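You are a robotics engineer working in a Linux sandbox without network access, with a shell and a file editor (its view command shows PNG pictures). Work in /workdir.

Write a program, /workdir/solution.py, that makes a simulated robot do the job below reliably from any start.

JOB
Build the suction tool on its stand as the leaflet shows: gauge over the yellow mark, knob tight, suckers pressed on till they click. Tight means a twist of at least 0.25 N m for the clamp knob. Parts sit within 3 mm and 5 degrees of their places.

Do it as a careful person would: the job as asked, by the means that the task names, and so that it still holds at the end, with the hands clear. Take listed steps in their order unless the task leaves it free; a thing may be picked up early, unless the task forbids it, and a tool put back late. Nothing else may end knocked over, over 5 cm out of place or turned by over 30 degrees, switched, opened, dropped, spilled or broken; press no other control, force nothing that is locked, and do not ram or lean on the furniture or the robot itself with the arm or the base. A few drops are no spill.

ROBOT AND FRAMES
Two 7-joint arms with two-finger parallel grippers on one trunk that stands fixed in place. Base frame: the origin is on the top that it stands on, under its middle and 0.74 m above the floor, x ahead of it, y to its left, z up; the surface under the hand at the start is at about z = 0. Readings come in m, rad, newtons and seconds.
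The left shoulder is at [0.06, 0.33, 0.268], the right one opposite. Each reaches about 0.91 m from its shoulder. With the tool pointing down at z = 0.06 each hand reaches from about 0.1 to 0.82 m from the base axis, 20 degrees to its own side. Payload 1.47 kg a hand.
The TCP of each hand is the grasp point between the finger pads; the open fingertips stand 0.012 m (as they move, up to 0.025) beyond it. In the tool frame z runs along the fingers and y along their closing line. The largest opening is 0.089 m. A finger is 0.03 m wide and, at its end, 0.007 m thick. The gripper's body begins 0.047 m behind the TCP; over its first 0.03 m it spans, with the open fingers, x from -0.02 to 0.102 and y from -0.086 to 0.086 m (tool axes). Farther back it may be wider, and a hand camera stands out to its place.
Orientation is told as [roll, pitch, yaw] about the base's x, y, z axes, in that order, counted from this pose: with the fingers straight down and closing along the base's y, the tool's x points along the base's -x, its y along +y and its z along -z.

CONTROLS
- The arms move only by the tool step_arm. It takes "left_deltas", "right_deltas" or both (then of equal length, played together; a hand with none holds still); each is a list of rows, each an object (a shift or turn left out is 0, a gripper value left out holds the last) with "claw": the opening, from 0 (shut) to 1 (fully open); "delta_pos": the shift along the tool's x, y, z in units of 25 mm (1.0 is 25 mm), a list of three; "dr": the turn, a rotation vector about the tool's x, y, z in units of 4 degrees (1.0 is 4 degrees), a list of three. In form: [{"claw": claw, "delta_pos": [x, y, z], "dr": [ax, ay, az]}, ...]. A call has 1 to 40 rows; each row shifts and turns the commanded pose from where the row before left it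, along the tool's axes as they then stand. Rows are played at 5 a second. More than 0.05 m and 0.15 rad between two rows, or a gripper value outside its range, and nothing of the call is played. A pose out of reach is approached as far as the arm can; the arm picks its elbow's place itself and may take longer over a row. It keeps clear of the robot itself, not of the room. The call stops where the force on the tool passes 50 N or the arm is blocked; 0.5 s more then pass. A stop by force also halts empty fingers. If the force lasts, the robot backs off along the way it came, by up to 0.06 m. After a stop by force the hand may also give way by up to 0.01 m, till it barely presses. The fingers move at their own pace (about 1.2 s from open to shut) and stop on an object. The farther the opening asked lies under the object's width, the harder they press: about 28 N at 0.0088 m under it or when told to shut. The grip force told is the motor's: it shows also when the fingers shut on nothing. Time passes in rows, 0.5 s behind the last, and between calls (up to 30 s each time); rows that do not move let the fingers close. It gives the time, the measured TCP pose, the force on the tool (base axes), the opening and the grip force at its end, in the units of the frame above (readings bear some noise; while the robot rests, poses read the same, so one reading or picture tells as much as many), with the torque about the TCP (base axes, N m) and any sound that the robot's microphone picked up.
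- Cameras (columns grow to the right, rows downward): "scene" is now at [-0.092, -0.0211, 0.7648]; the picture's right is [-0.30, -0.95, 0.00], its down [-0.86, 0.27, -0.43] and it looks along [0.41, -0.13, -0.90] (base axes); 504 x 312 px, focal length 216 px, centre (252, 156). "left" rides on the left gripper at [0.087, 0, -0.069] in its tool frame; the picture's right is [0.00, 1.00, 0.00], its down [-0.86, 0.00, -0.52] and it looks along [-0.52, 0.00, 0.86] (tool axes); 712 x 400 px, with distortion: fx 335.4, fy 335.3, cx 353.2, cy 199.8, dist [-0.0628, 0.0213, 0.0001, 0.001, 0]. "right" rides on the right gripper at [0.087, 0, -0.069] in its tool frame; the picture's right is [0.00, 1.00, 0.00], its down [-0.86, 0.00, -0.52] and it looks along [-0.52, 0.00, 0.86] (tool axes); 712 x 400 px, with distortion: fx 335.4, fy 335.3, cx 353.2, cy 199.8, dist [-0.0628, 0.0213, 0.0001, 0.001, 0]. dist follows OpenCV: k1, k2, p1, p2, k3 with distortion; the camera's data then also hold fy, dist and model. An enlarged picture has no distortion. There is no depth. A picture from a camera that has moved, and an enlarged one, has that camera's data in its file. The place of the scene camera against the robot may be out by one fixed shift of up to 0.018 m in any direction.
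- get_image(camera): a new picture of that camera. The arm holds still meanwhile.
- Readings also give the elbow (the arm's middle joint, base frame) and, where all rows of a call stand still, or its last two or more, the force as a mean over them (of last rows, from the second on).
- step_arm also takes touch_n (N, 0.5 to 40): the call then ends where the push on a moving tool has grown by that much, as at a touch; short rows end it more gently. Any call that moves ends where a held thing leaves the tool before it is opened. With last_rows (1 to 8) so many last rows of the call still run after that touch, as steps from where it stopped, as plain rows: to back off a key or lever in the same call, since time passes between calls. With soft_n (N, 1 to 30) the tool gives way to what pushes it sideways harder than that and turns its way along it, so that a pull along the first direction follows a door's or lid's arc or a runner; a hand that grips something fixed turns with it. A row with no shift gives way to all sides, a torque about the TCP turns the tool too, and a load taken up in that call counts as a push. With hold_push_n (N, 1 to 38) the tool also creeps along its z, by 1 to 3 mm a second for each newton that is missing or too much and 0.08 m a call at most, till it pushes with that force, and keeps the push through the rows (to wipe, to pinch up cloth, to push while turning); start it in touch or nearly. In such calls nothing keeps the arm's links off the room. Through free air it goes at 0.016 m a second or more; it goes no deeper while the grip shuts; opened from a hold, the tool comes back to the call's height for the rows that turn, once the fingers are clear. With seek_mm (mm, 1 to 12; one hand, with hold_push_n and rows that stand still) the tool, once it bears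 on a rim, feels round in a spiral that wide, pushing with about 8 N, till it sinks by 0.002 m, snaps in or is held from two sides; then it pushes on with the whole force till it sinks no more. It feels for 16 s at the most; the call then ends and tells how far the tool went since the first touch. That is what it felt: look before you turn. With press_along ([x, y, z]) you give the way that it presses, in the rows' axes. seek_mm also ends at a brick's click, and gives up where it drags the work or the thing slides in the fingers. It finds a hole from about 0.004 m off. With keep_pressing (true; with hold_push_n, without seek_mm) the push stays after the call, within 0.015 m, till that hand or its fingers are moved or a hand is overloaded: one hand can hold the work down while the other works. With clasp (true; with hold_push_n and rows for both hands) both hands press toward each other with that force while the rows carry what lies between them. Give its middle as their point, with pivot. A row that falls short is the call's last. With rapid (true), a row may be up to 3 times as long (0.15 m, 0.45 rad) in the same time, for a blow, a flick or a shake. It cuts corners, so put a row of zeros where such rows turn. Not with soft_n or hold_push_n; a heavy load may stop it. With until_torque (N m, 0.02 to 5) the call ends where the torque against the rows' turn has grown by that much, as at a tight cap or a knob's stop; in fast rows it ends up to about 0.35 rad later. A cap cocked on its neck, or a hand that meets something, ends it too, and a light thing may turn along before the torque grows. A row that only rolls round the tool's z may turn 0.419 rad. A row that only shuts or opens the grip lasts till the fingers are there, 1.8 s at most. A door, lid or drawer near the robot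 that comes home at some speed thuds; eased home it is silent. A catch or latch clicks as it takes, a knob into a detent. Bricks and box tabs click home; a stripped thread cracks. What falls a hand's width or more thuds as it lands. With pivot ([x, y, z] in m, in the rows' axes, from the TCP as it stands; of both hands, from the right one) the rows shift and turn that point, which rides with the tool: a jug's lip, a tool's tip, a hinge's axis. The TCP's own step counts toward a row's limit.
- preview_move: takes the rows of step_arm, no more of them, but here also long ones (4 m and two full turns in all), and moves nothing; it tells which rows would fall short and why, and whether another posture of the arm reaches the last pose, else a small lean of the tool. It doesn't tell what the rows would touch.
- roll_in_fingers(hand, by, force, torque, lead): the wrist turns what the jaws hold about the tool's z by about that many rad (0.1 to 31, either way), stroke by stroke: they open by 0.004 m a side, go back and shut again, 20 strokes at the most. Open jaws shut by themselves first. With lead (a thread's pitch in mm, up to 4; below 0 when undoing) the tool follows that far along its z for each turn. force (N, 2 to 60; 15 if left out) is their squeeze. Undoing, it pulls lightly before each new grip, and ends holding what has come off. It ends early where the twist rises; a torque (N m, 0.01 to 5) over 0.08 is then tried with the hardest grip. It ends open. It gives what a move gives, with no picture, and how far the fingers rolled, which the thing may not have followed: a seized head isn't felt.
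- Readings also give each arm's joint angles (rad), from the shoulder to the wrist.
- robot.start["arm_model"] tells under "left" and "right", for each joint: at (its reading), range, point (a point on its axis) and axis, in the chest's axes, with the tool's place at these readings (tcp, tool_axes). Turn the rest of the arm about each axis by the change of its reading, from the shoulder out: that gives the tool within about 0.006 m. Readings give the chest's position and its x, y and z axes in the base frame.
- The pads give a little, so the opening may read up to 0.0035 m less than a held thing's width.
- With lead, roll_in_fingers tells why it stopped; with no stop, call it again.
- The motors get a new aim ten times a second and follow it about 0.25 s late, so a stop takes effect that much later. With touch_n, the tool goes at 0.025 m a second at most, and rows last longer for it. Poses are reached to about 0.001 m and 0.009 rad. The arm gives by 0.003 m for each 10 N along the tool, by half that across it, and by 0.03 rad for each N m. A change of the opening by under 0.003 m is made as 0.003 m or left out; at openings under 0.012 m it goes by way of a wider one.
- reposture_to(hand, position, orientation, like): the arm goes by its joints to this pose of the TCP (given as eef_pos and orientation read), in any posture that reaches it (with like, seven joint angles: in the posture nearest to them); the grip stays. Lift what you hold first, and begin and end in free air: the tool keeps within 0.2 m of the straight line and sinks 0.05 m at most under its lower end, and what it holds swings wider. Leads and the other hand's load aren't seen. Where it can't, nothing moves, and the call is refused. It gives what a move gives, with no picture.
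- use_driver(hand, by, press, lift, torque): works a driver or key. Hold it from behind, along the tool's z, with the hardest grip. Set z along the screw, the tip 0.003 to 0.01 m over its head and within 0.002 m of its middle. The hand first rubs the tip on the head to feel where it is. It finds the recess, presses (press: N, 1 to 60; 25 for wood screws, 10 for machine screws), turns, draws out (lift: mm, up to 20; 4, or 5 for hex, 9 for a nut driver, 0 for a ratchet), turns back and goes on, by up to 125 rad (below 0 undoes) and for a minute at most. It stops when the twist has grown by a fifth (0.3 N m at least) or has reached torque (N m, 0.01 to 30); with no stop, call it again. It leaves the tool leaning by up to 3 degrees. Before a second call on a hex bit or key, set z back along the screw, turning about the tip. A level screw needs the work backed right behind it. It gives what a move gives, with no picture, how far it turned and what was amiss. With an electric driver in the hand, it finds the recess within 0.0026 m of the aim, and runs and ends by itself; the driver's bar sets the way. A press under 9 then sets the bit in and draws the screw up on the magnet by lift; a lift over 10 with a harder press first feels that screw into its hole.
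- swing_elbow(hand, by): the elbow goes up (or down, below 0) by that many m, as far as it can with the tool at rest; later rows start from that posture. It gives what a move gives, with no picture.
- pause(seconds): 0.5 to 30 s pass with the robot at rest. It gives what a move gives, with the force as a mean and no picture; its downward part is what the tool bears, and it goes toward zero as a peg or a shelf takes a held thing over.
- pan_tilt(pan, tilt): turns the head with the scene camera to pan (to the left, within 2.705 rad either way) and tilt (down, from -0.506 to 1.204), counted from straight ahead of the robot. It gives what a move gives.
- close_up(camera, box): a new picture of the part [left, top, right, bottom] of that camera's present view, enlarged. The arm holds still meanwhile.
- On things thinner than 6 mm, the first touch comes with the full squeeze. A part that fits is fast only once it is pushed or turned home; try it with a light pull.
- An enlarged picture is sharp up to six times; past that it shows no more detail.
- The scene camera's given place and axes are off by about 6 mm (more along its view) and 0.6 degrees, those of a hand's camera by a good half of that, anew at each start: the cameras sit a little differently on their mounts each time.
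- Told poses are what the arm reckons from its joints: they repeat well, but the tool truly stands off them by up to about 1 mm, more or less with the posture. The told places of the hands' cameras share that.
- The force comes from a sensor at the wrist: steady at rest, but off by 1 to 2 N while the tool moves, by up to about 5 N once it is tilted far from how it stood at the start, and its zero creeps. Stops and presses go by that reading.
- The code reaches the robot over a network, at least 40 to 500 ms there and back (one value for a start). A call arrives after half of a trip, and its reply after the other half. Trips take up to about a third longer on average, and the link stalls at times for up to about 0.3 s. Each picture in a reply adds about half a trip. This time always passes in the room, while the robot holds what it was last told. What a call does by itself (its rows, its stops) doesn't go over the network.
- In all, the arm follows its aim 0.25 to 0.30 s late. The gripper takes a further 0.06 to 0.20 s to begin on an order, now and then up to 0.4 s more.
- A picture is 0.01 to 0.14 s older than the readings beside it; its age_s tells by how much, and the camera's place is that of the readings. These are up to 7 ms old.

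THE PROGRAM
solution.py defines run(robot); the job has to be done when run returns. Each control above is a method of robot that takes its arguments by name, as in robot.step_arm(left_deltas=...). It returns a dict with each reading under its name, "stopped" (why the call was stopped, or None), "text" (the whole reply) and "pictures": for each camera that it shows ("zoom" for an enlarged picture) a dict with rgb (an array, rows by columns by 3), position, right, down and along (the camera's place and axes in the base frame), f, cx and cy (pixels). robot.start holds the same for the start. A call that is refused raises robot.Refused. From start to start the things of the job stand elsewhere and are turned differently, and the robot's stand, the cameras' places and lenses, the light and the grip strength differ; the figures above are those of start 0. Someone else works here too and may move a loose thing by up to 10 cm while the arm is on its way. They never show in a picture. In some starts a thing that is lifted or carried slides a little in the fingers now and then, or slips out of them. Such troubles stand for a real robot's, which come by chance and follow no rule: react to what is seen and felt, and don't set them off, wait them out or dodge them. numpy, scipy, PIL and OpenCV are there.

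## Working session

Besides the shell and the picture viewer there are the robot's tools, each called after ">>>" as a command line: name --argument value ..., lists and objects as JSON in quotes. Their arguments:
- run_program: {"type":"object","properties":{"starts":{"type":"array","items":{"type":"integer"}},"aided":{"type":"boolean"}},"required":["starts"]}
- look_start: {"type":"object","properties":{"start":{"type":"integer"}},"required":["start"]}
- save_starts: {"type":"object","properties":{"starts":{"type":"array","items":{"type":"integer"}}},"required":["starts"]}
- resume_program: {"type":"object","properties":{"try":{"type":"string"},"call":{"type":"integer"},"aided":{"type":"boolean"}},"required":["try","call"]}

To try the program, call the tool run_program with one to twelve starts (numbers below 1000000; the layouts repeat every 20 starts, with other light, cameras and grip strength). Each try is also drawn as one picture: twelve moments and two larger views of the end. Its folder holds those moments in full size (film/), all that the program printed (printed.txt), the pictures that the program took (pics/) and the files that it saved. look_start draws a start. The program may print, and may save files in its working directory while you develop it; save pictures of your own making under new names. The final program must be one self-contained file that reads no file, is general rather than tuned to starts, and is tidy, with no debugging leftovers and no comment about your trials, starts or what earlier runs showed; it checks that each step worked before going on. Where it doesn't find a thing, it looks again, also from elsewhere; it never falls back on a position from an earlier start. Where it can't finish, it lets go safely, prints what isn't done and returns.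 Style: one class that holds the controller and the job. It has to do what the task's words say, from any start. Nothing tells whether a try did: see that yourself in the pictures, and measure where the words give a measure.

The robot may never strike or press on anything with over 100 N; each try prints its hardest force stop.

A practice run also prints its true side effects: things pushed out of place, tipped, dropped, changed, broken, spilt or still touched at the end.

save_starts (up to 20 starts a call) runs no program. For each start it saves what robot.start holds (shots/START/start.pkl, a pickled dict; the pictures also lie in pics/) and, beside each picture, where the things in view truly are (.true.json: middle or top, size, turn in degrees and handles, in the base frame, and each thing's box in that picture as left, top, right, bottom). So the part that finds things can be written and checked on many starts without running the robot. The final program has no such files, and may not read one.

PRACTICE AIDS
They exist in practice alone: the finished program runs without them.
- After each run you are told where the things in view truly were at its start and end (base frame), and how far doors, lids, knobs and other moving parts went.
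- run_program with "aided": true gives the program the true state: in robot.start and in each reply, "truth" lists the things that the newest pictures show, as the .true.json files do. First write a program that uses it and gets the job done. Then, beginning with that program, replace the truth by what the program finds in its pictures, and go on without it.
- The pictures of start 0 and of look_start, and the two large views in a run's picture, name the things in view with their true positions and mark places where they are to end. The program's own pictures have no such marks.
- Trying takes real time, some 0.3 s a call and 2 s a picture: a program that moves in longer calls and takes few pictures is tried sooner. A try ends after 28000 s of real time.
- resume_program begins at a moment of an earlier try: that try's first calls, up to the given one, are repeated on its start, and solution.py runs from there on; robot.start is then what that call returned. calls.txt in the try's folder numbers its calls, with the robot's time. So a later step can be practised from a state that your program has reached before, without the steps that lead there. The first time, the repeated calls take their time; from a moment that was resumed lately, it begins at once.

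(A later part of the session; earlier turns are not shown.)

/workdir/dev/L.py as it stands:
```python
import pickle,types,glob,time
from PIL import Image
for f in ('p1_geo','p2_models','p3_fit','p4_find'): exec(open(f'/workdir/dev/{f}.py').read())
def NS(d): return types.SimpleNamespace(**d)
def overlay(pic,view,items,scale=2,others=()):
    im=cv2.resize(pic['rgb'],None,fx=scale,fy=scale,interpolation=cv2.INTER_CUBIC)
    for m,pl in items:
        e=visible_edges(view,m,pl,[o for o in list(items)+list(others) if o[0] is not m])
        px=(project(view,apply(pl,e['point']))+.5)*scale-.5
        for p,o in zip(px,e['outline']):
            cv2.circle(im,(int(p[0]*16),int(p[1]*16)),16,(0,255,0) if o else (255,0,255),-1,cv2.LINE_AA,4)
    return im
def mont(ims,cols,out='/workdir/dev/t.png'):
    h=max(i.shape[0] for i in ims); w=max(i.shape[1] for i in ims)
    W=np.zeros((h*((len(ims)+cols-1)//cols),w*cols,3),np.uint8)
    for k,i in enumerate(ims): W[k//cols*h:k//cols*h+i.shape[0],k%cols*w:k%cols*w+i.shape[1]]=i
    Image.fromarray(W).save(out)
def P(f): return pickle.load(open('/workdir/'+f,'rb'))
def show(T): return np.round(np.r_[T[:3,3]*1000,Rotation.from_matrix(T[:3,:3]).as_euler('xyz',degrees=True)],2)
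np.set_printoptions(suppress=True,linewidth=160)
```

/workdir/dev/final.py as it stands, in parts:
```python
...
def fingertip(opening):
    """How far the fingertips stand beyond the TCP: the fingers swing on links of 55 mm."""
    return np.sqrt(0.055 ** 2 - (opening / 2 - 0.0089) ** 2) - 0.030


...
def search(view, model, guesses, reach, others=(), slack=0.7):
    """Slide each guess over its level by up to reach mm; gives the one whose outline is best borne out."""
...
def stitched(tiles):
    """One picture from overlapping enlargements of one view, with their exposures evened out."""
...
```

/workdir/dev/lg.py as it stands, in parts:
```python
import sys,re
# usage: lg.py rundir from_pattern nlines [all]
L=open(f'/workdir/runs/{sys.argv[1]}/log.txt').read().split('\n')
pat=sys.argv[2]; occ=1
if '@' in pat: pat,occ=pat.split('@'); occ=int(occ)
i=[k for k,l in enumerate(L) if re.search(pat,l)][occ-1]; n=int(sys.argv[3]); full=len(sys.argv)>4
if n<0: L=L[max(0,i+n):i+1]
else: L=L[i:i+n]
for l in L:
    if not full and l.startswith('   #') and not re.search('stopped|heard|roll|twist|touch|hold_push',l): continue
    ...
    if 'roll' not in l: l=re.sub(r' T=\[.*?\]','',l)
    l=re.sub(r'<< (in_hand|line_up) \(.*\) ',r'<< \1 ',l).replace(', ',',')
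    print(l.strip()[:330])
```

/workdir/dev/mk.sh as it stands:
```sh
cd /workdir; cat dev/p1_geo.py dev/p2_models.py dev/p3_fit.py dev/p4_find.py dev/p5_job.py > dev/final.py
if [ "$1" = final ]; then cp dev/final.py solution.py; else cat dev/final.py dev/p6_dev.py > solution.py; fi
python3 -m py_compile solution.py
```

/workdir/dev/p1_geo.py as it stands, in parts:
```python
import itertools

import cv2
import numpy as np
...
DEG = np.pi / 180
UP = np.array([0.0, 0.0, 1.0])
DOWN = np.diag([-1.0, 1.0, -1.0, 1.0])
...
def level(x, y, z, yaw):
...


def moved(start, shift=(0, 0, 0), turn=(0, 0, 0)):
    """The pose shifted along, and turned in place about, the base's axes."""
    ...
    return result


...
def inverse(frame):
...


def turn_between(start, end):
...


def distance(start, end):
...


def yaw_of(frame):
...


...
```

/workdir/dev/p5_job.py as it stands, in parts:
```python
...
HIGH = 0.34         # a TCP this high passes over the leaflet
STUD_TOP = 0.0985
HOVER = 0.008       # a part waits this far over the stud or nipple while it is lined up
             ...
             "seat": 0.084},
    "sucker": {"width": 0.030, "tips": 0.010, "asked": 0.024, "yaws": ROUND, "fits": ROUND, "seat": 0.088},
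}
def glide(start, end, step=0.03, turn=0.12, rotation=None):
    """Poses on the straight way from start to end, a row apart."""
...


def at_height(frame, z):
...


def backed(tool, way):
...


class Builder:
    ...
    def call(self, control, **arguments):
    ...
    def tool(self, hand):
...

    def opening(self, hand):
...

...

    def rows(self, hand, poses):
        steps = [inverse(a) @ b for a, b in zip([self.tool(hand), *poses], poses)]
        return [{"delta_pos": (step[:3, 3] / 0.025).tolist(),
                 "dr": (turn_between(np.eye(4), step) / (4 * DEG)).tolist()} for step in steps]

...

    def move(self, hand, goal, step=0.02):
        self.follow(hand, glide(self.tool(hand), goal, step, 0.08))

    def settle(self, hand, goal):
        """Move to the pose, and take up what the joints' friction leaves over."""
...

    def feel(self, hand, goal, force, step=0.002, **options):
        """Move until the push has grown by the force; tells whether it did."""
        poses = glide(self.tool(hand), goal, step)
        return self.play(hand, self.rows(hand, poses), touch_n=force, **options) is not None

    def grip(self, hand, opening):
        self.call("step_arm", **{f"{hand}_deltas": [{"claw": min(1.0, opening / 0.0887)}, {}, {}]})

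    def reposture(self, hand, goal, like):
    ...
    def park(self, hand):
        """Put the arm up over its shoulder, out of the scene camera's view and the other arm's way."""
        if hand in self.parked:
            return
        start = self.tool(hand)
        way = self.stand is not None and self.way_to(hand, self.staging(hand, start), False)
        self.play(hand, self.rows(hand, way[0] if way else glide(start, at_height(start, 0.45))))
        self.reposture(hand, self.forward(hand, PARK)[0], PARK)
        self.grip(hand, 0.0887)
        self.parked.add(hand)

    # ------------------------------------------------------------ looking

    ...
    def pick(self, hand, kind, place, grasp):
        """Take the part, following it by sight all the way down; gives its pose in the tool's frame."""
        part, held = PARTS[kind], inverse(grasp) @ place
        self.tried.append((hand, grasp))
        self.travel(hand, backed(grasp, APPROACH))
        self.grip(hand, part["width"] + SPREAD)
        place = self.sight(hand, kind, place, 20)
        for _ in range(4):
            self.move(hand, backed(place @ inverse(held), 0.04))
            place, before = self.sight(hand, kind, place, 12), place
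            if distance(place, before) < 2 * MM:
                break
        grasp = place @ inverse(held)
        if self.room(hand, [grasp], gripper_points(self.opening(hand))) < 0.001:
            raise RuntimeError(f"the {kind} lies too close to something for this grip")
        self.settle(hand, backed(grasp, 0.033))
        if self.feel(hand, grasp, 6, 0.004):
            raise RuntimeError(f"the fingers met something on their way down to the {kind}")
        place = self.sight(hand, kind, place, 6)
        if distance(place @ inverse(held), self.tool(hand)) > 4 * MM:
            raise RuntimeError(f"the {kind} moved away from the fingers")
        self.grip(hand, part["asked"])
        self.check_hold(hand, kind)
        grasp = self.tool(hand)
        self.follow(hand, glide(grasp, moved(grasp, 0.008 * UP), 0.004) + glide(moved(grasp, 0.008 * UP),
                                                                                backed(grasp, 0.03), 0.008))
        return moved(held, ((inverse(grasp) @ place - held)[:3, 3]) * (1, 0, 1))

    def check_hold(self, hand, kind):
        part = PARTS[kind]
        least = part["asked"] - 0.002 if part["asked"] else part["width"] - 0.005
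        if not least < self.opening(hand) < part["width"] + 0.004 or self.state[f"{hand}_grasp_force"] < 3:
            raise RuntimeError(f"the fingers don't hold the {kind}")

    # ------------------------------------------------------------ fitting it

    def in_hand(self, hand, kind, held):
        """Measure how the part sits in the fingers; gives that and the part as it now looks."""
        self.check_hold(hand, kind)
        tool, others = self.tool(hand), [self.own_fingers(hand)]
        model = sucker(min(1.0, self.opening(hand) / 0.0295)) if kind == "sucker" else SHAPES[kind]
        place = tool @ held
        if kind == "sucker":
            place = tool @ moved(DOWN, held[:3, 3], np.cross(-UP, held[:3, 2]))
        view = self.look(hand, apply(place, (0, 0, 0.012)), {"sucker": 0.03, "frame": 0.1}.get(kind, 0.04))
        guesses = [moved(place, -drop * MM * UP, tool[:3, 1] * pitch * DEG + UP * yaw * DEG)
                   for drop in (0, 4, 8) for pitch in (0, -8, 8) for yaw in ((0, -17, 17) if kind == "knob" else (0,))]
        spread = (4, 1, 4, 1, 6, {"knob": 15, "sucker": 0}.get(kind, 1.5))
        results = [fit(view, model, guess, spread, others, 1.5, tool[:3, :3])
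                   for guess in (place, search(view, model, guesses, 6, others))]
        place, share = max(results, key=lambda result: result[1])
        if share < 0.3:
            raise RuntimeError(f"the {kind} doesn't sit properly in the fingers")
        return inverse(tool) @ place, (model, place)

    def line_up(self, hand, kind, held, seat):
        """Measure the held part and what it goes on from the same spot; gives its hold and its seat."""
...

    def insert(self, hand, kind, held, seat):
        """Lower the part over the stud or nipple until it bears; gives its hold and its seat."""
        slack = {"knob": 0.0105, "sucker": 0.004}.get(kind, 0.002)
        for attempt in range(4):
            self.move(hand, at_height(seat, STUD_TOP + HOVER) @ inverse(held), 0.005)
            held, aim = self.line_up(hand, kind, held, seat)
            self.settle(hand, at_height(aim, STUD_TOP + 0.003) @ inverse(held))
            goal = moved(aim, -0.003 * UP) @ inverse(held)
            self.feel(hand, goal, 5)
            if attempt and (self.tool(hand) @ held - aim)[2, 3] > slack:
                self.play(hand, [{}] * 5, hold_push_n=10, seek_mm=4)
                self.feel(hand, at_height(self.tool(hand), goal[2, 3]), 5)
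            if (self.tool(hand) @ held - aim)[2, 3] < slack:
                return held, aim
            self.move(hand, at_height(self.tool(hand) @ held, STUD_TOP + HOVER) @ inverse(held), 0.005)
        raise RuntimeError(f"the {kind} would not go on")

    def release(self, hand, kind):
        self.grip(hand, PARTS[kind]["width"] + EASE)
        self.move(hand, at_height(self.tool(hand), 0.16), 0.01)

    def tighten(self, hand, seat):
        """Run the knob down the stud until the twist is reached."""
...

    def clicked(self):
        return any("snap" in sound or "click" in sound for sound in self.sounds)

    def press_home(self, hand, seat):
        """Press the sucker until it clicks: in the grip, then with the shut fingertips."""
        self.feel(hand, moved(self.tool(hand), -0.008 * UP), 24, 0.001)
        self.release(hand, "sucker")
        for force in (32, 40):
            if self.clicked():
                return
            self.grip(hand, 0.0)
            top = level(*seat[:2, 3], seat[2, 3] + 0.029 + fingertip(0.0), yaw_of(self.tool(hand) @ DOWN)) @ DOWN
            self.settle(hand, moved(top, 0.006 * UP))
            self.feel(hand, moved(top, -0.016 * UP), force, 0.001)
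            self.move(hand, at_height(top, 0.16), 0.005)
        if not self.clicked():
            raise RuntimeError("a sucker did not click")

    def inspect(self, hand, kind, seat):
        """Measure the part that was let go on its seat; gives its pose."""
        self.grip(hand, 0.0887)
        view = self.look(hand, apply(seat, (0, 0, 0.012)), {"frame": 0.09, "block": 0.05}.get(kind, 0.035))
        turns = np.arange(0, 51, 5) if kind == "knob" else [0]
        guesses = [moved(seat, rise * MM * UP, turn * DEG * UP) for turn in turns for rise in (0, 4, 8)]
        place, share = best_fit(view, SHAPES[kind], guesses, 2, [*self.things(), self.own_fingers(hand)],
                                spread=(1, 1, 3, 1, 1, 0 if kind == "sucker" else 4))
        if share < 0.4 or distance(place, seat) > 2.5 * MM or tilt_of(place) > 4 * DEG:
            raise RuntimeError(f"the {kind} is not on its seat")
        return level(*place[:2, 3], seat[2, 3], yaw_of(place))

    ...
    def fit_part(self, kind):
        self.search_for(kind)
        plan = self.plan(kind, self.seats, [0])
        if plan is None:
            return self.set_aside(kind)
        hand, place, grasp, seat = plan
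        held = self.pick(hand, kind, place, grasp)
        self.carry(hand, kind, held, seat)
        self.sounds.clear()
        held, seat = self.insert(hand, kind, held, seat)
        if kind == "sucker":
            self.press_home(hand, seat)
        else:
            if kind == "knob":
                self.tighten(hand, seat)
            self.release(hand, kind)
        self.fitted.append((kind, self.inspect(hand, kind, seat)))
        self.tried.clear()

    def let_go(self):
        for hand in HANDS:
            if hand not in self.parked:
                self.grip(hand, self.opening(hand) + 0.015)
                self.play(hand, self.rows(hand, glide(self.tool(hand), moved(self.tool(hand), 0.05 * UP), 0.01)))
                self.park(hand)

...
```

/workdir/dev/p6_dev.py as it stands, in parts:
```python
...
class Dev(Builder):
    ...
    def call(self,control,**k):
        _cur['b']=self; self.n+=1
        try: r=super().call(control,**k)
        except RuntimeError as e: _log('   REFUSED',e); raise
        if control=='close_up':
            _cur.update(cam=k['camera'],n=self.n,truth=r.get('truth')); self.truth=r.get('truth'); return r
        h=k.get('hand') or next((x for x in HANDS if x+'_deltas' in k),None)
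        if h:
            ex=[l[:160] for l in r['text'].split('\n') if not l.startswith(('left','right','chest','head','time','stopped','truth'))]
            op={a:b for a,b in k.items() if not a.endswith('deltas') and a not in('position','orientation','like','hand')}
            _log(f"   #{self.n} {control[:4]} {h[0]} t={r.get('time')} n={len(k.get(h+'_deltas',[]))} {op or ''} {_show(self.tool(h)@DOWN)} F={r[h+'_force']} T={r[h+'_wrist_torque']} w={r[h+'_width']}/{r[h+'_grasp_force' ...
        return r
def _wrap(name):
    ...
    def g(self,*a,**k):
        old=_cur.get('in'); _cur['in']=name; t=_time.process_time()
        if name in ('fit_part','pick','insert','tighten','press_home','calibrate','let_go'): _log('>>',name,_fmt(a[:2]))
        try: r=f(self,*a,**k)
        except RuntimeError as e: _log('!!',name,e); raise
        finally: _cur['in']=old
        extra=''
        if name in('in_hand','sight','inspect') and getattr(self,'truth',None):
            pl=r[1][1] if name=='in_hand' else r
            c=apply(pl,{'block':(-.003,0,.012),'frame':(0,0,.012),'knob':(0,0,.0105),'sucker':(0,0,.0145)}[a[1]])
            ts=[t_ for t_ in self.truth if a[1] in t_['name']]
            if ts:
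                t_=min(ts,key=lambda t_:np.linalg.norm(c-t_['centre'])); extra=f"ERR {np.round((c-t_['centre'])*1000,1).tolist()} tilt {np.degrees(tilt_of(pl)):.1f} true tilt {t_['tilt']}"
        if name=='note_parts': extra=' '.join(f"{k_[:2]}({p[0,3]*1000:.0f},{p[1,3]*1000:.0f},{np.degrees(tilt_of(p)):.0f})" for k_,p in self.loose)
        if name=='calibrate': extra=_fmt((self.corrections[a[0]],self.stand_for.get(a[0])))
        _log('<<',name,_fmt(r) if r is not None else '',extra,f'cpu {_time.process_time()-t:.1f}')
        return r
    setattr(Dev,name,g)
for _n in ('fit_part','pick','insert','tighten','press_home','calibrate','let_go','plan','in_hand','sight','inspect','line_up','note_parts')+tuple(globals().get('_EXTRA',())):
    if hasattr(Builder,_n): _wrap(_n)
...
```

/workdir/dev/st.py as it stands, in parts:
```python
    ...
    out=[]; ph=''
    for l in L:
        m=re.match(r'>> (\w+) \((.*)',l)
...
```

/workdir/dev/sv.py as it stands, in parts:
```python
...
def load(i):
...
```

```bash
cd /workdir && python3 - <<'E'
s=open('dev/p5_job.py').read()
a=s.index("    def rows(self"); b=s.index("    def move(self")
s=s[:a]+'''    def step(self, hand, rows, **options):
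        self.parked.discard(hand)
        return self.call("step_arm", **{f"{hand}_deltas": rows}, **options)["stopped"]

    def play(self, hand, poses, **options):
        """Pass through the poses; gives why the hand was stopped, or None. Losing a part is an error."""
        while poses:
            steps = [inverse(a) @ b for a, b in zip([self.tool(hand), *poses], poses[:40])]
            stopped = self.step(hand, [{"delta_pos": (step[:3, 3] / 0.025).tolist(),
                                        "dr": (turn_between(np.eye(4), step) / (4 * DEG)).tolist()}
                                       for step in steps], **options)
            if stopped is None:
                poses = poses[40:]
            elif "left the tool" in stopped:
                self.step(hand, [{}] * 3)
                self.check_hold(hand)
                row = int(re.search(r"row (\\d+)", stopped)[1])
                poses = glide(self.tool(hand), poses[row - 1], 0.01) + poses[row:]
            else:
                return stopped
        return None

    def follow(self, hand, poses):
        stopped = self.play(hand, poses)
        if stopped or distance(self.tool(hand), poses[-1]) > 0.015:
            raise RuntimeError(f"the {hand} arm fell short: {stopped or 'out of reach'}")

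'''+s[b:]
s=s.replace('''        poses = glide(self.tool(hand), goal, step)
        return self.play(hand, self.rows(hand, poses), touch_n=force, **options) is not None
''','''        return self.play(hand, glide(self.tool(hand), goal, step), touch_n=force) is not None
''').replace("def feel(self, hand, goal, force, step=0.002, **options):","def feel(self, hand, goal, force, step=0.002):")
s=s.replace('''        self.call("step_arm", **{f"{hand}_deltas": [{"claw": min(1.0, opening / 0.0887)}, {}, {}]})
''','''        self.step(hand, [{"claw": min(1.0, opening / 0.0887)}, {}, {}])

    def check_hold(self, hand):
        if self.opening(hand) < 0.0185 or self.state[f"{hand}_grasp_force"] < 4:
            raise RuntimeError("the part is not between the fingers")
''')
s=s.replace("self.play(hand, self.rows(hand, way[0] if way else glide(start, at_height(start, 0.45))))","self.play(hand, way[0] if way else glide(start, at_height(start, 0.45)))")
s=s.replace("self.play(hand, self.rows(hand, glide(self.tool(hand), moved(self.tool(hand), 0.05 * UP), 0.01)))","self.play(hand, glide(self.tool(hand), backed(self.tool(hand), 0.05), 0.01))")
a=s.index("    def check_hold(self, hand, kind):"); b=s.index("    # ------------------------------------------------------------ fitting it")
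s=s[:a]+s[b:]
s=s.replace("self.check_hold(hand, kind)","self.check_hold(hand)").replace('"asked": 0.024','"asked": 0.016')
a=s.index("    def insert("); b=s.index("    def release(")
s=s[:a]+'''    def insert(self, hand, kind, held, seat):
        """Lower the part over the stud or nipple until it bears; gives its hold and its seat."""
        slack = {"knob": 0.0105, "sucker": 0.004}.get(kind, 0.002)
        for _ in range(4):
            self.move(hand, at_height(seat, STUD_TOP + HOVER) @ inverse(held), 0.005)
            held, aim = self.line_up(hand, kind, held, seat)
            self.settle(hand, at_height(aim, STUD_TOP + 0.003) @ inverse(held))
            goal = moved(aim, -0.003 * UP) @ inverse(held)
            for feeling_round in (False, True, True):
                if feeling_round:
                    self.step(hand, [{}] * 5, hold_push_n=9, seek_mm=3, press_along=(-self.tool(hand)[2, :3]).tolist())
                self.feel(hand, moved(goal, (self.tool(hand) - goal)[:3, 3] * (1, 1, 0) * feeling_round), 5)
                if (self.tool(hand) @ held - aim)[2, 3] < slack:
                    return held, aim
            self.move(hand, at_height(self.tool(hand) @ held, STUD_TOP + HOVER) @ inverse(held), 0.005)
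        raise RuntimeError(f"the {kind} would not go on")

'''+s[b:]
a=s.index("    def clicked("); b=s.index("    def inspect(")
s=s[:a]+'''    def clicked(self):
        """Whether the last thing heard of the sucker was its snapping on, and not its popping off."""
        sounds = re.findall("snap|click|pop", " ".join(self.sounds))
        return bool(sounds) and sounds[-1] != "pop"

    def press_home(self, hand, seat):
        """Press on the sucker's cup with the shut fingertips, harder each time, until it clicks."""
        top = level(*seat[:2, 3], seat[2, 3] + 0.029 + fingertip(0.0), yaw_of(self.tool(hand) @ DOWN)) @ DOWN
        for force in (24, 33, 40, 40):
            if self.clicked():
                return
            self.grip(hand, 0.0)
            self.settle(hand, moved(top, 0.005 * UP))
            self.feel(hand, moved(top, -0.018 * UP), force, 0.001)
            self.move(hand, at_height(top, CLEAR), 0.005)
        if not self.clicked():
            raise RuntimeError("a sucker did not click")

'''+s[b:]
s=s.replace("at_height(self.tool(hand), 0.16), 0.01)","at_height(self.tool(hand), CLEAR), 0.01)")
s=s.replace("STUD_TOP = 0.0985","CLEAR = 0.16        # and this high it is clear of the tool on its stand\nSTUD_TOP = 0.0985")
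s=s.replace('''        if kind == "sucker":
            self.press_home(hand, seat)
        else:
            if kind == "knob":
                self.tighten(hand, seat)
            self.release(hand, kind)
''','''        if kind == "knob":
            self.tighten(hand, seat)
        self.release(hand, kind)
        if kind == "sucker":
            self.press_home(hand, seat)
''')
s=s.replace("self.parked.add(hand)\n\n    # ------------------------------------------------------------ looking","self.parked.add(hand)\n\n    # ------------------------------------------------------------ looking")
open('dev/p5_job.py','w').write(s)
s=open('dev/p1_geo.py').read().replace("import itertools\n","import itertools\nimport re\n"); open('dev/p1_geo.py','w').write(s)
s=open('dev/p6_dev.py').read()
s=s.replace("for k_,p in self.loose)\n","for k_,p in self.loose)+''.join(f\" ODD {t_['name'][-6:]}{t_['centre']} tilt {t_['tilt']}\" for t_ in (getattr(self,'truths',None) or {}).values() if 'leaf' not in t_['name'] and t_['tilt']>4)\n")
s=s.replace("self.truth=r.get('truth'); return r","self.truth=r.get('truth')\n            if k['camera']=='scene': self.truths.update({(t_['name'],*t_['centre']):t_ for t_ in self.truth or []})\n            return r\n        if control=='pan_tilt': self.truths={}")
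s=s.replace("'calibrate','let_go'): _log","'calibrate','let_go','set_aside'): _log").replace("'line_up','note_parts')","'line_up','note_parts','set_aside')")
open('dev/p6_dev.py','w').write(s)
E
grep -n "rows(" dev/p5_job.py; sh dev/mk.sh
```

```text
(no output)
```

>>> run_program --starts '[0,2,3,5,6,7]' --aided true

```text
start 0: the program ran to its end; ended at 1158 s after 494 calls; force stops 0; side effects: none; picture: runs/023_start0/film.png
truly, at the start (base frame, m): ejector block middle [0.226, -0.112, 0.012], turned 176.0 degrees; suction frame middle [0.227, 0.183, 0.012], turned 71.0 degrees; clamp knob middle [0.221, -0.012, 0.011], turned -170.0 degrees; bellows sucker middle [0.129, -0.191, 0.015], turned 158.0 degrees; bellows sucker middle [0.354, -0.205, 0.015], turned -139.0 degrees; bellows sucker middle [0.197, -0.349, 0.015], turned -138.0 degrees; bellows sucker middle [0.24, -0.228, 0.015], turned 93.0 degrees; leaflet middle [0.56, -0.112, 0.133], turned -86.0 degrees
truly, at the end (base frame, m): ejector block middle [0.344, -0.1, 0.062], turned -90.0 degrees; suction frame middle [0.34, -0.1, 0.086], turned 90.0 degrees; clamp knob middle [0.34, -0.1, 0.095], turned -163.0 degrees; bellows sucker middle [0.129, -0.191, 0.015], turned 158.0 degrees; bellows sucker middle [0.374, -0.159, 0.103], turned -110.0 degrees; bellows sucker middle [0.197, -0.349, 0.015], turned -138.0 degrees; bellows sucker middle [0.306, -0.041, 0.103], turned 123.0 degrees
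Setback: the frame is not where it was seen.
Setback: the sucker is not on its seat.
Setback: the sucker is not where it was seen.
Setback: the sucker is not where it was seen.
Setback: the sucker is not where it was seen.
Setback: the sucker is not where it was seen.
Setback: the sucker is not where it was seen.
Setback: the sucker is not where it was seen.
Setback: the sucker is not where it was seen.
Setback: the sucker is not where it was seen.
Setback: the sucker is not where it was seen.
Setback: the sucker is not where it was seen.
Setback: the sucker is not where it was seen.
Setback: the sucker is not where it was seen.
Setback: the sucker is not where it was seen.
Setback: the sucker is not where it was seen.
Setback: the sucker is not where it was seen.
Setback: the sucker is not where it was seen.
Setback: the sucker is not where it was seen.
Setback: the sucker is not where it was seen.
Not fitted: sucker, sucker, sucker.

start 2: the program ran to its end; ended at 1292 s after 513 calls; force stops 0; side effects: none; picture: runs/023_start2/film.png
truly, at the start (base frame, m): ejector block middle [0.121, -0.082, 0.012], turned -91.0 degrees; suction frame middle [0.182, 0.061, 0.012], turned -59.0 degrees; clamp knob middle [0.317, -0.393, 0.011], turned -180.0 degrees; bellows sucker middle [0.409, -0.226, 0.015], turned 159.0 degrees; bellows sucker middle [0.317, -0.025, 0.015], turned 78.0 degrees; bellows sucker middle [0.268, -0.076, 0.015], turned -81.0 degrees; bellows sucker middle [0.268, -0.213, 0.015], turned -97.0 degrees; leaflet middle [0.506, 0.011, 0.133], turned -45.0 degrees
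truly, at the end (base frame, m): ejector block middle [0.349, -0.146, 0.062], turned -45.0 degrees; suction frame middle [0.346, -0.148, 0.086], turned -45.0 degrees; clamp knob middle [0.347, -0.148, 0.095], turned -156.0 degrees; bellows sucker middle [0.412, -0.166, 0.103], turned -171.0 degrees; bellows sucker middle [0.329, -0.083, 0.103], turned 47.0 degrees; bellows sucker middle [0.268, -0.076, 0.015], turned -81.0 degrees; bellows sucker middle [0.28, -0.13, 0.103], turned -70.0 degrees
Setback: the sucker is not where it was seen.
Setback: the sucker is not on its seat.
Setback: the sucker is not where it was seen.
Setback: the sucker is not where it was seen.
Setback: the sucker is not where it was seen.
Setback: the sucker is not where it was seen.
Setback: the sucker is not where it was seen.
Setback: the sucker is not where it was seen.
Setback: the sucker is not where it was seen.
Setback: the sucker is not where it was seen.
Setback: the sucker is not where it was seen.
Setback: the sucker is not where it was seen.
Setback: the sucker is not where it was seen.
Setback: the sucker is not where it was seen.
Setback: the sucker is not where it was seen.
Setback: the sucker is not where it was seen.
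Setback: the sucker is not where it was seen.
Setback: the sucker is not where it was seen.
Setback: the sucker is not where it was seen.
Not fitted: sucker, sucker.

start 3: the program ran to its end; ended at 1268 s after 529 calls; force stops 0; side effects: none; picture: runs/023_start3/film.png
truly, at the start (base frame, m): ejector block middle [0.182, -0.262, 0.012], turned -82.0 degrees; suction frame middle [0.158, 0.004, 0.012], turned -60.0 degrees; clamp knob middle [0.321, -0.024, 0.011], turned -64.0 degrees; bellows sucker middle [0.444, -0.19, 0.015], turned -44.0 degrees; bellows sucker middle [0.515, -0.188, 0.015], turned 109.0 degrees; bellows sucker middle [0.517, -0.276, 0.015], turned -62.0 degrees; bellows sucker middle [0.726, -0.302, 0.015], turned 2.0 degrees; leaflet middle [0.506, 0.011, 0.133], turned -45.0 degrees
truly, at the end (base frame, m): ejector block middle [0.349, -0.146, 0.062], turned -44.0 degrees; suction frame middle [0.347, -0.148, 0.086], turned -45.0 degrees; clamp knob middle [0.347, -0.148, 0.095], turned -121.0 degrees; bellows sucker middle [0.413, -0.166, 0.103], turned -31.0 degrees; bellows sucker middle [0.329, -0.083, 0.103], turned -176.0 degrees; bellows sucker middle [0.297, -0.292, 0.014], turned -75.0 degrees; bellows sucker middle [0.834, -0.309, 0.014], turned -89.0 degrees
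Setback: the part is not between the fingers.
Setback: the part is not between the fingers.
Setback: the sucker is not where it was seen.
Setback: the sucker is not where it was seen.
Setback: the sucker is not where it was seen.
Setback: the sucker is not where it was seen.
Setback: the sucker is not where it was seen.
Setback: the sucker is not where it was seen.
Setback: the sucker is not where it was seen.
Setback: the sucker is not where it was seen.
Setback: the sucker is not where it was seen.
Setback: the sucker is not where it was seen.
Setback: the sucker is not where it was seen.
Setback: the sucker is not where it was seen.
Setback: the sucker is not where it was seen.
Setback: the sucker is not where it was seen.
Setback: the sucker is not where it was seen.
Setback: the sucker is not where it was seen.
Not fitted: sucker, sucker.

start 5: the program ran to its end; ended at 1356 s after 504 calls; force stops 0; side effects: none; picture: runs/023_start5/film.png
truly, at the start (base frame, m): ejector block middle [0.128, -0.068, 0.012], turned 35.0 degrees; suction frame middle [0.263, 0.028, 0.012], turned -31.0 degrees; clamp knob middle [0.388, -0.202, 0.011], turned -4.0 degrees; bellows sucker middle [0.448, -0.062, 0.015], turned 149.0 degrees; bellows sucker middle [0.462, -0.284, 0.015], turned -101.0 degrees; bellows sucker middle [0.397, -0.009, 0.015], turned -120.0 degrees; bellows sucker middle [0.27, -0.28, 0.015], turned 124.0 degrees; leaflet middle [0.541, 0.046, 0.133], turned -45.0 degrees
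truly, at the end (base frame, m): ejector block middle [0.384, -0.11, 0.062], turned -45.0 degrees; suction frame middle [0.382, -0.114, 0.086], turned -45.0 degrees; clamp knob middle [0.382, -0.113, 0.095], turned 118.0 degrees; bellows sucker middle [0.448, -0.062, 0.015], turned 149.0 degrees; bellows sucker middle [0.4, -0.179, 0.103], turned -86.0 degrees; bellows sucker middle [0.364, -0.048, 0.103], turned -27.0 degrees; bellows sucker middle [0.306, -0.221, 0.014], turned 147.0 degrees
Setback: the sucker is not where it was seen.
Setback: the sucker is not where it was seen.
Setback: the sucker is not where it was seen.
Setback: the sucker is not where it was seen.
Setback: the sucker is not where it was seen.
Setback: the sucker is not where it was seen.
Setback: the sucker is not where it was seen.
Setback: the sucker is not where it was seen.
Setback: the sucker is not where it was seen.
Setback: the sucker is not where it was seen.
Setback: the sucker is not where it was seen.
Setback: the sucker is not where it was seen.
Setback: the sucker is not where it was seen.
Setback: the sucker is not where it was seen.
Setback: the sucker is not where it was seen.
Setback: the sucker is not where it was seen.
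Setback: the sucker is not where it was seen.
Setback: the sucker is not where it was seen.
Not fitted: sucker, sucker.

start 6: the program ran to its end; ended at 1200 s after 514 calls; force stops 0; side effects: none; picture: runs/023_start6/film.png
truly, at the start (base frame, m): ejector block middle [0.217, 0.309, 0.012], turned 162.0 degrees; suction frame middle [0.46, 0.502, 0.012], turned 168.0 degrees; clamp knob middle [0.419, 0.128, 0.011], turned -81.0 degrees; bellows sucker middle [0.19, 0.22, 0.015], turned 129.0 degrees; bellows sucker middle [0.403, 0.359, 0.015], turned -83.0 degrees; bellows sucker middle [0.423, 0.276, 0.015], turned 110.0 degrees; bellows sucker middle [0.238, -0.097, 0.015], turned 174.0 degrees; leaflet middle [0.566, 0.2, 0.133], turned -90.0 degrees
truly, at the end (base frame, m): ejector block middle [0.344, 0.2, 0.062], turned -90.0 degrees; suction frame middle [0.34, 0.2, 0.086], turned 90.0 degrees; clamp knob middle [0.34, 0.2, 0.095], turned -77.0 degrees; bellows sucker middle [0.19, 0.22, 0.015], turned 129.0 degrees; bellows sucker middle [0.436, 0.472, 0.014], turned -69.0 degrees; bellows sucker middle [0.423, 0.276, 0.015], turned 110.0 degrees; bellows sucker middle [0.374, 0.141, 0.103], turned -155.0 degrees
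Setback: the part is not between the fingers.
Setback: the part is not between the fingers.
Setback: the sucker is not where it was seen.
Setback: the sucker is not where it was seen.
Setback: the sucker is not where it was seen.
Setback: the sucker is not where it was seen.
Setback: the sucker is not where it was seen.
Setback: the sucker is not where it was seen.
Setback: the sucker is not where it was seen.
Setback: the sucker is not where it was seen.
Setback: the sucker is not where it was seen.
Setback: the sucker is not where it was seen.
Setback: the sucker is not where it was seen.
Setback: the sucker is not where it was seen.
Setback: the sucker is not where it was seen.
Setback: the sucker is not where it was seen.
Setback: the sucker is not where it was seen.
Setback: the sucker is not where it was seen.
Setback: the sucker is not where it was seen.
Not fitted: sucker, sucker, sucker.

start 7: the program ran to its end; ended at 823 s after 364 calls; force stops 0; side effects: none; picture: runs/023_start7/film.png
truly, at the start (base frame, m): ejector block middle [0.228, -0.025, 0.012], turned 109.0 degrees; suction frame middle [0.508, 0.062, 0.012], turned -156.0 degrees; clamp knob middle [0.376, -0.107, 0.011], turned 23.0 degrees; bellows sucker middle [0.245, -0.194, 0.015], turned -42.0 degrees; bellows sucker middle [0.32, -0.184, 0.015], turned -50.0 degrees; bellows sucker middle [0.428, -0.384, 0.015], turned 55.0 degrees; bellows sucker middle [0.334, -0.465, 0.015], turned 107.0 degrees
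truly, at the end (base frame, m): ejector block middle [0.394, -0.25, 0.062], turned -90.0 degrees; suction frame middle [0.39, -0.25, 0.086], turned -90.0 degrees; clamp knob middle [0.39, -0.25, 0.095], turned -44.0 degrees; bellows sucker middle [0.356, -0.191, 0.103], turned -69.0 degrees; bellows sucker middle [0.356, -0.309, 0.103], turned -98.0 degrees; bellows sucker middle [0.424, -0.191, 0.103], turned -169.0 degrees; bellows sucker middle [0.424, -0.309, 0.103], turned 137.0 degrees
The suction tool is built.
```

```bash
cd /workdir; python3 dev/st.py 023 | grep -v "su !!the sucker is not where" | cut -c1-200
```

```text
Traceback (most recent call last):
  File "/workdir/dev/st.py", line 20, in <module>
    if ph in('insert','press_home') and ('touch_n' in l or 'seek' in l): out.append(('S' if 'seek' in l else 'P' if ph=='press_home' else 't')+f"{float(m[5]):.0f}"+('' if 'stopped' in l or 'seek' in l else '~'))
                                                                                                                                                  ~~~~~^^^^^^
ValueError: could not convert string to float: '0.9996495232910323]}'
```

```bash
cd /workdir && for s in 0 2 3 5 6; do echo == $s; grep -E "note_parts|!! fit_part" runs/023_start$s/log.txt | sed 's/ cpu.*//; s/<< note_parts //' | cut -c1-250 | awk '!/not where/' | awk '{k=substr($0,1,20); if(k!=p)print; p=k}' | tail -n 5; done
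```

```text
== 0
 su(194,-349,0) su(238,-228,0) su(353,-206,0) su(129,-191,0) bl(226,-108,0) kn(221,-11,0) fr(229,184,0)
 su(194,-349,0) su(353,-206,0) su(129,-191,0)
!! fit_part the sucker is not on its seat
 su(194,-349,0) su(129,-191,0) su(437,-181,0)
== 2
 su(268,-214,0) su(268,-78,0) su(409,-226,0)
 su(268,-78,0) su(409,-226,0)
 su(395,-269,0) su(268,-78,0)
!! fit_part the sucker is not on its seat
 su(268,-78,0) su(479,-190,0)
== 3
!! fit_part the part is not between the fingers
 su(836,-307,0) su(445,-189,0) ODD sucker[0.297, -0.292, 0.014] tilt 84 ODD sucker[0.834, -0.309, 0.014] tilt 84
 su(836,-307,0) ODD sucker[0.297, -0.292, 0.014] tilt 84 ODD sucker[0.834, -0.309, 0.014] tilt 84
 su(836,-308,0) ODD sucker[0.297, -0.292, 0.014] tilt 84 ODD sucker[0.834, -0.309, 0.014] tilt 84
 su(836,-307,0) ODD sucker[0.297, -0.292, 0.014] tilt 84 ODD sucker[0.834, -0.309, 0.014] tilt 84
== 5
 su(462,-284,0) su(271,-279,0) su(447,-63,0) su(397,-10,0) kn(185,-64,0)
 su(463,-284,0) su(271,-279,0) su(447,-63,0) su(397,-9,0)
 su(271,-279,0) su(397,-10,0) su(447,-63,0)
 su(447,-63,0) su(397,-10,0) su(298,-215,0) ODD sucker[0.306, -0.221, 0.014] tilt 84
 su(298,-215,0) su(447,-63,0) ODD sucker[0.306, -0.221, 0.014] tilt 84
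== 6
 su(403,358,0) su(422,275,0) su(190,221,0) su(237,-99,0) bl(195,99,0) kn(419,127,0) fr(458,499,0)
 su(422,275,0) su(403,358,0) su(190,221,0) su(237,-99,0) kn(419,127,0) fr(458,499,0)
 su(403,358,0) su(190,221,0) su(237,-99,0) kn(419,127,0) su(422,275,0)
!! fit_part the part is not between the fingers
 su(434,469,0) su(190,221,0) su(237,-99,0) su(422,275,0) ODD sucker[0.436, 0.472, 0.014] tilt 84
```

```bash
cd /workdir && sed -i "s/^    for l in L:/    for l in L:\n        l=re.sub(r\", 'press_along': \\\\[.*?\\\\]\",'',l)/" dev/st.py && sed -i "s/^for l in L:/for l in L:\n    l=re.sub(r\", 'press_along': \\\\[.*?\\\\]\",'',l)/" dev/lg.py && python3 dev/st.py 023 | grep -v "su !!the sucker is not where" | cut -c1-200
```

```text
023_start0 
  l-bl | t76 
  r-fr !!the frame is not where it was seen 
  r-fr | t100 
  l-kn | t124 R17 R15 R4! 
  l-su 0224/13.8 0224/13.7 0289/28.6 | t131 S124 t124 P142 <snap> P141 
  r-su 0224/13.8 0221/13.7 0221/13.9 | t131 S124 t124 <snap> P141 !!the sucker is not on its seat 
023_start2 
  l-bl | t79 
  l-fr | t99 
  r-kn | t127 S121 t121 R19 R15 R2! 
  r-su 0221/12.9 0221/12.9 0288/28.4 | t130 S124 t124 <snap> P142 
  l-su 0221/13.6 0221/13.1 0221/13.6 | t130 S124 t124 <snap> P142 
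  r-su 0221/13.7 0291/27.6 | t130 S125 t125 <snap> P142 !!the sucker is not on its seat 
023_start3 
  r-bl 
  r-bl | t122 S74 t74~ 
  r-fr | t105 S99 t98 
  r-kn | t121 R19 R15 R2! 
  r-su 0216/15.2 0216/15.2 <thud> !!the part is not between the fingers 
  r-su 0216/14.8 0212/15.0 0288/28.0 | t130 <snap> S122 t122 
  r-su 0216/16.5 0216/16.8 <thud> !!the part is not between the fingers 
  r-su 0216/15.3 0216/15.3 0216/15.3 | t130 S123 t123 P143 <snap> P142 
023_start5 
  l-bl | t76 
  l-fr | t100 
  r-kn 
  r-kn | t121 R18 R15 R3! 
  r-su 0213/15.4 0213/15.9 0213/15.7 | t132 S124 t124 <snap> P142 
  l-su 0215/15.5 0215/15.6 0288/27.5 | t121 P143 <snap> P142 
023_start6 
  l-bl 
  l-bl <thud> !!the part is not between the fingers 
  l-bl | t75 
  l-fr | t106 S104 t104 S102 t102 | t105 S102 t102 
  l-kn | t121 R19 R15 R2! 
  l-su 0218/12.8 !!the part is not between the fingers 
  l-su 0218/12.3 0218/13.0 0218/13.0 | t132 S125 t125 P143 <snap> P142 
023_start7 
  r-bl | t75~ 
  r-fr | t105 S99 t99 
  r-kn | t126 S120 t121 R18 R16 R2! 
  r-su 0211/14.7 0211/15.0 0293/27.6 | t124 P143 P143 <snap> P141 
  r-su 0209/15.2 0209/15.0 0288/27.9 | t130 S125 t125 P142 <snap> P141 
  r-su 0209/15.3 0209/15.3 0209/14.5 0209/15.0 | t131 S124 t124 P142 <snap> P142 
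  r-su 0211/15.0 0211/14.4 0211/15.5 0211/14.4 
  r-su 0211/15.6 0211/15.2 0269/26.4 | t129 S124 t123 P143 P143 <snap> P141
```

```bash
cd /workdir && python3 dev/lg.py 023_start0 '!! inspect' -2; python3 dev/lg.py 023_start2 '!! inspect' -2; echo; python3 dev/lg.py 023_start3 'thud@1' -4 all;  python3 dev/lg.py 023_start3 'thud@2' -3 all; echo;  python3 dev/lg.py 023_start6 'thud@1' -3 all; python3 dev/lg.py 023_start6 '!! fit_part@2' -5 all; echo; python3 dev/lg.py 023_start5 'ODD@1' -45 all | grep -v '^fit\|^<< [sil]' | cut -c1-150 | tail -32
```

```text
fit sucker pic237 [375.9 -161.4 96.2 0.0 0.0 119.6] d=[0.0,0.0,0.0] share 0.00
!! inspect the sucker is not on its seat
fit sucker pic270 [413.8 -169.1 92.6 0.0 0.0 164.8] d=[0.0,0.0,0.0] share 0.00
!! inspect the sucker is not on its seat

<< sight [516.8 -276.1 0.0 0.0 0.0 0.0] ERR [-0.2,-0.1,-0.5] tilt 0.0 true tilt 0
#190 step r n=3  [517.0 -275.5 35.7 0.1 0.3 -179.8] F=[-0.9,-0.3,-0.5] w=0.0216/15.2
#191 step r n=5  [517.4 -275.9 65.4 0.1 0.3 -179.8] F=[-0.7,0.5,-1.0] w=0.0216/15.2
<< pick [-0.3 0.0 35.7 180.0 0.0 0.0]
#192 step r n=16  [432.8 -240.9 147.0 0.2 -0.1 -171.7] F=[-0.6,0.2,-0.8] w=0.0148/0.0 row 11 the held thing left the tool; the commanded pose is now th heard: thud
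#250 step r n=3  [726.4 -301.3 34.6 -0.1 -0.1 179.9] F=[-0.7,-0.1,-0.3] w=0.0216/16.5
#251 step r n=5  [726.4 -301.6 65.2 -0.1 -0.1 179.9] F=[-0.9,-0.1,-0.3] w=0.0216/16.8
<< pick [-0.1 0.0 34.6 180.0 0.0 -0.0]
#252 step r n=31  [726.4 -302.6 158.6 0.0 0.1 179.9] F=[-1.0,0.0,-0.7] w=0.0157/0.2 row 6 the held thing left the tool; the commanded pose is now the heard: thud

#89 step l n=3  [129.2 60.2 25.6 -0.1 0.0 -179.9] F=[-0.1,0.0,0.1] w=0.056/28.4
#90 step l n=6  [128.4 59.9 56.1 -0.1 0.0 -179.9] F=[-0.3,0.2,-1.6] w=0.056/27.7
<< pick [-0.6 0.0 25.6 180.0 0.0 -0.0]
#91 step l n=40  [198.0 105.3 137.3 0.4 0.1 -120.5] F=[0.2,0.1,0.3] w=0.0163/1.7 row 22 the held thing left the tool; the commanded pose is now the heard: thud
<< sight [402.8 358.4 0.0 0.0 0.0 -0.0] ERR [-0.2,-0.6,-0.5] tilt 0.0 true tilt 0
#224 step l n=3  [403.3 358.4 35.5 -0.0 0.2 -120.1] F=[0.7,0.3,1.8] w=0.0218/12.8
#225 step l n=5  [403.1 358.5 64.8 -0.0 0.2 -120.1] F=[0.6,0.7,-0.1] w=0.0163/1.4 row 5 the held thing left the tool; the commanded pose is now the
#226 step l n=3  [403.0 358.5 64.7 -0.0 0.2 -120.1] F=[0.6,0.6,0.1] w=0.016/1.2
!! pick the part is not between the fingers
!! fit_part the part is not between the fingers

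#198 step r n=3  [400.2 -179.5 124.5 -0.7 1.0 -164.3] F=[0.2,-0.4,-0.2] w=0.0425/0.0
#199 step r n=4  [400.3 -179.8 160.6 -0.7 1.0 -164.4] F=[0.2,-0.4,-0.2] w=0.0425/0.2
>> press_home (right,[400.4 -179.5 88.7 0.0 0.0 -164.4])
#200 step r n=3  [400.3 -179.7 160.4 -0.7 1.0 -164.3] F=[0.3,-0.4,-0.2] w=0.0/22.9
#201 step r n=2  [400.7 -179.5 146.9 0.1 -0.3 -164.3] F=[0.0,-0.2,0.4] w=0.0/22.2
#202 step r n=23 {'touch_n': 24} [400.6 -179.3 141.7 0.0 -0.3 -164.3] F=[-0.6,-0.5,1.6] w=0.0/21.9 row 17 TOUCH heard: snap
#203 step r n=4  [400.3 -179.3 160.3 0.2 0.3 -164.3] F=[0.1,-0.2,0.1] w=0.0/22.1
<< press_home
#204 step r n=3  [400.3 -179.4 159.9 0.2 0.2 -164.3] F=[0.1,-0.4,0.1] w=0.0887/0.1
<< fit_part
>> fit_part (sucker)
#206 step r n=17  [306.1 -196.0 339.7 -0.1 0.2 -159.8] F=[0.3,-0.2,0.2] w=0.0887/0.0
#207 repo r n=0  [249.5 -226.5 629.8 0.2 0.2 -151.4] F=[0.4,-0.2,0.1] w=0.0887/0.1
#208 step r n=3  [249.6 -226.5 629.7 0.2 0.2 -151.4] F=[0.4,-0.2,0.0] w=0.0887/0.0
<< note_parts  su(271,-279,0) su(397,-10,0) su(447,-63,0)
<< plan (left,[270.7 -279.4 0.0 0.0 0.0 -0.0],[270.7 -279.4 34.7 180.0 0.0 -75.0],[363.5 -48.9 88.0 0.0 0.0 15.4])
>> pick (left,sucker)
#214 repo l n=0  [306.4 195.9 339.9 0.0 0.0 147.5] F=[0.0,0.1,0.2] w=0.0887/0.0
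#215 step l n=36  [268.9 -279.7 124.9 -0.1 -0.1 104.9] F=[-0.1,-0.2,0.6] w=0.0887/0.0
#216 step l n=3  [268.8 -279.6 124.9 0.0 -0.1 104.9] F=[-0.1,-0.2,0.5] w=0.054/0.1
#218 step l n=3  [269.6 -279.7 74.9 0.0 -0.1 104.9] F=[-0.6,-0.2,0.4] w=0.054/0.0
!! sight the sucker is not where it was seen
!! pick the sucker is not where it was seen
!! fit_part the sucker is not where it was seen
>> let_go ()
#220 step l n=3  [268.8 -279.8 74.4 0.0 -0.1 104.9] F=[-0.3,-0.3,0.5] w=0.0688/0.0
#221 step l n=6  [269.2 -280.4 124.6 0.0 0.1 104.8] F=[0.0,0.0,0.3] w=0.0688/0.1
#222 step l n=37  [304.6 197.2 339.4 0.1 0.0 147.3] F=[-0.2,0.1,0.1] w=0.0688/0.1
#223 repo l n=0  [250.0 226.3 630.1 -0.1 0.0 151.4] F=[-0.5,0.2,-0.1] w=0.0688/0.1
#224 step l n=3  [249.9 226.3 630.2 -0.1 0.0 151.4] F=[-0.3,-0.3,0.3] w=0.0887/0.0
>> fit_part (sucker)
<< note_parts  su(447,-63,0) su(397,-10,0) su(298,-215,0) ODD sucker[0.306,-0.221,0.014] tilt 84
```

```bash
cd /workdir && ls runs/023_start0/pics | sed -n '1,3p;60,64p'; ls runs/023_start0/pics | wc -l; cat > dev/pic.py <<'E'
import glob,json,numpy as np
from PIL import Image
def calls(run): return [l.split()[-1] for l in open(f'/workdir/runs/{run}/calls.txt') if l[:1].isdigit()]
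def pic(run,n):
    k=sum(c in('close_up','get_image') for c in calls(run)[:n])
    f=sorted(glob.glob(f'/workdir/runs/{run}/pics/*zoom*.png'))[k-1]
    d={a:(np.array(b) if isinstance(b,list) else b) for a,b in json.load(open(f[:-4]+'.json')).items()}; d['rgb']=np.array(Image.open(f).convert('RGB')); return d
E
head -3 runs/023_start0/calls.txt; grep -n "share" runs/023_start5/log.txt | grep sucker | tail -3 | cut -c1-120; grep -n "share" runs/023_start6/log.txt | grep sucker | tail -1 | cut -c1-120
```

```text
000_left.json
000_left.png
000_right.json
094_zoom.png
095_zoom.json
095_zoom.png
096_zoom.json
096_zoom.png
330
1 1.5 s step_arm
2 5.0 s reposture_to
3 6.2 s step_arm
593:      fit sucker pic471 [299.1 -216.9 0.2 -0.0 -0.0 0.1] d=[-1.1, 1.5, 0.2] share 0.16
611:      fit sucker pic485 [306.1 -221.4 -0.2 0.0 -0.0 0.1] d=[0.6, -0.5, -0.2] share 0.12
629:      fit sucker pic499 [303.3 -222.4 1.2 0.0 -0.0 0.1] d=[-0.7, -0.3, 1.2] share 0.22
637:      fit sucker pic509 [435.9 472.7 -0.7 0.0 -0.0 -0.0] d=[0.2, 0.0, -0.7] share 0.20
```

```bash
cd /workdir && cat > dev/t.py <<'E'
exec(open('/workdir/dev/L.py').read()); exec(open('/workdir/dev/pic.py').read())
ps=[pic('023_start0',237),pic('023_start2',270),pic('023_start5',499),pic('023_start6',509)]
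ims=[cv2.resize(p['rgb'],None,fx=.7,fy=.7) for p in ps]
c=calls('023_start3'); n=max(i+1 for i,x in enumerate(c) if x=='pan_tilt')
ov=stitched([pic('023_start3',n+k) for k in (1,2,3,4)]); print(ov['rgb'].shape)
mont(ims,4); Image.fromarray(ov['rgb'].clip(0,255).astype(np.uint8)).save('dev/t2.png')
E
python3 dev/t.py
```

```text
(594, 984, 3)
```

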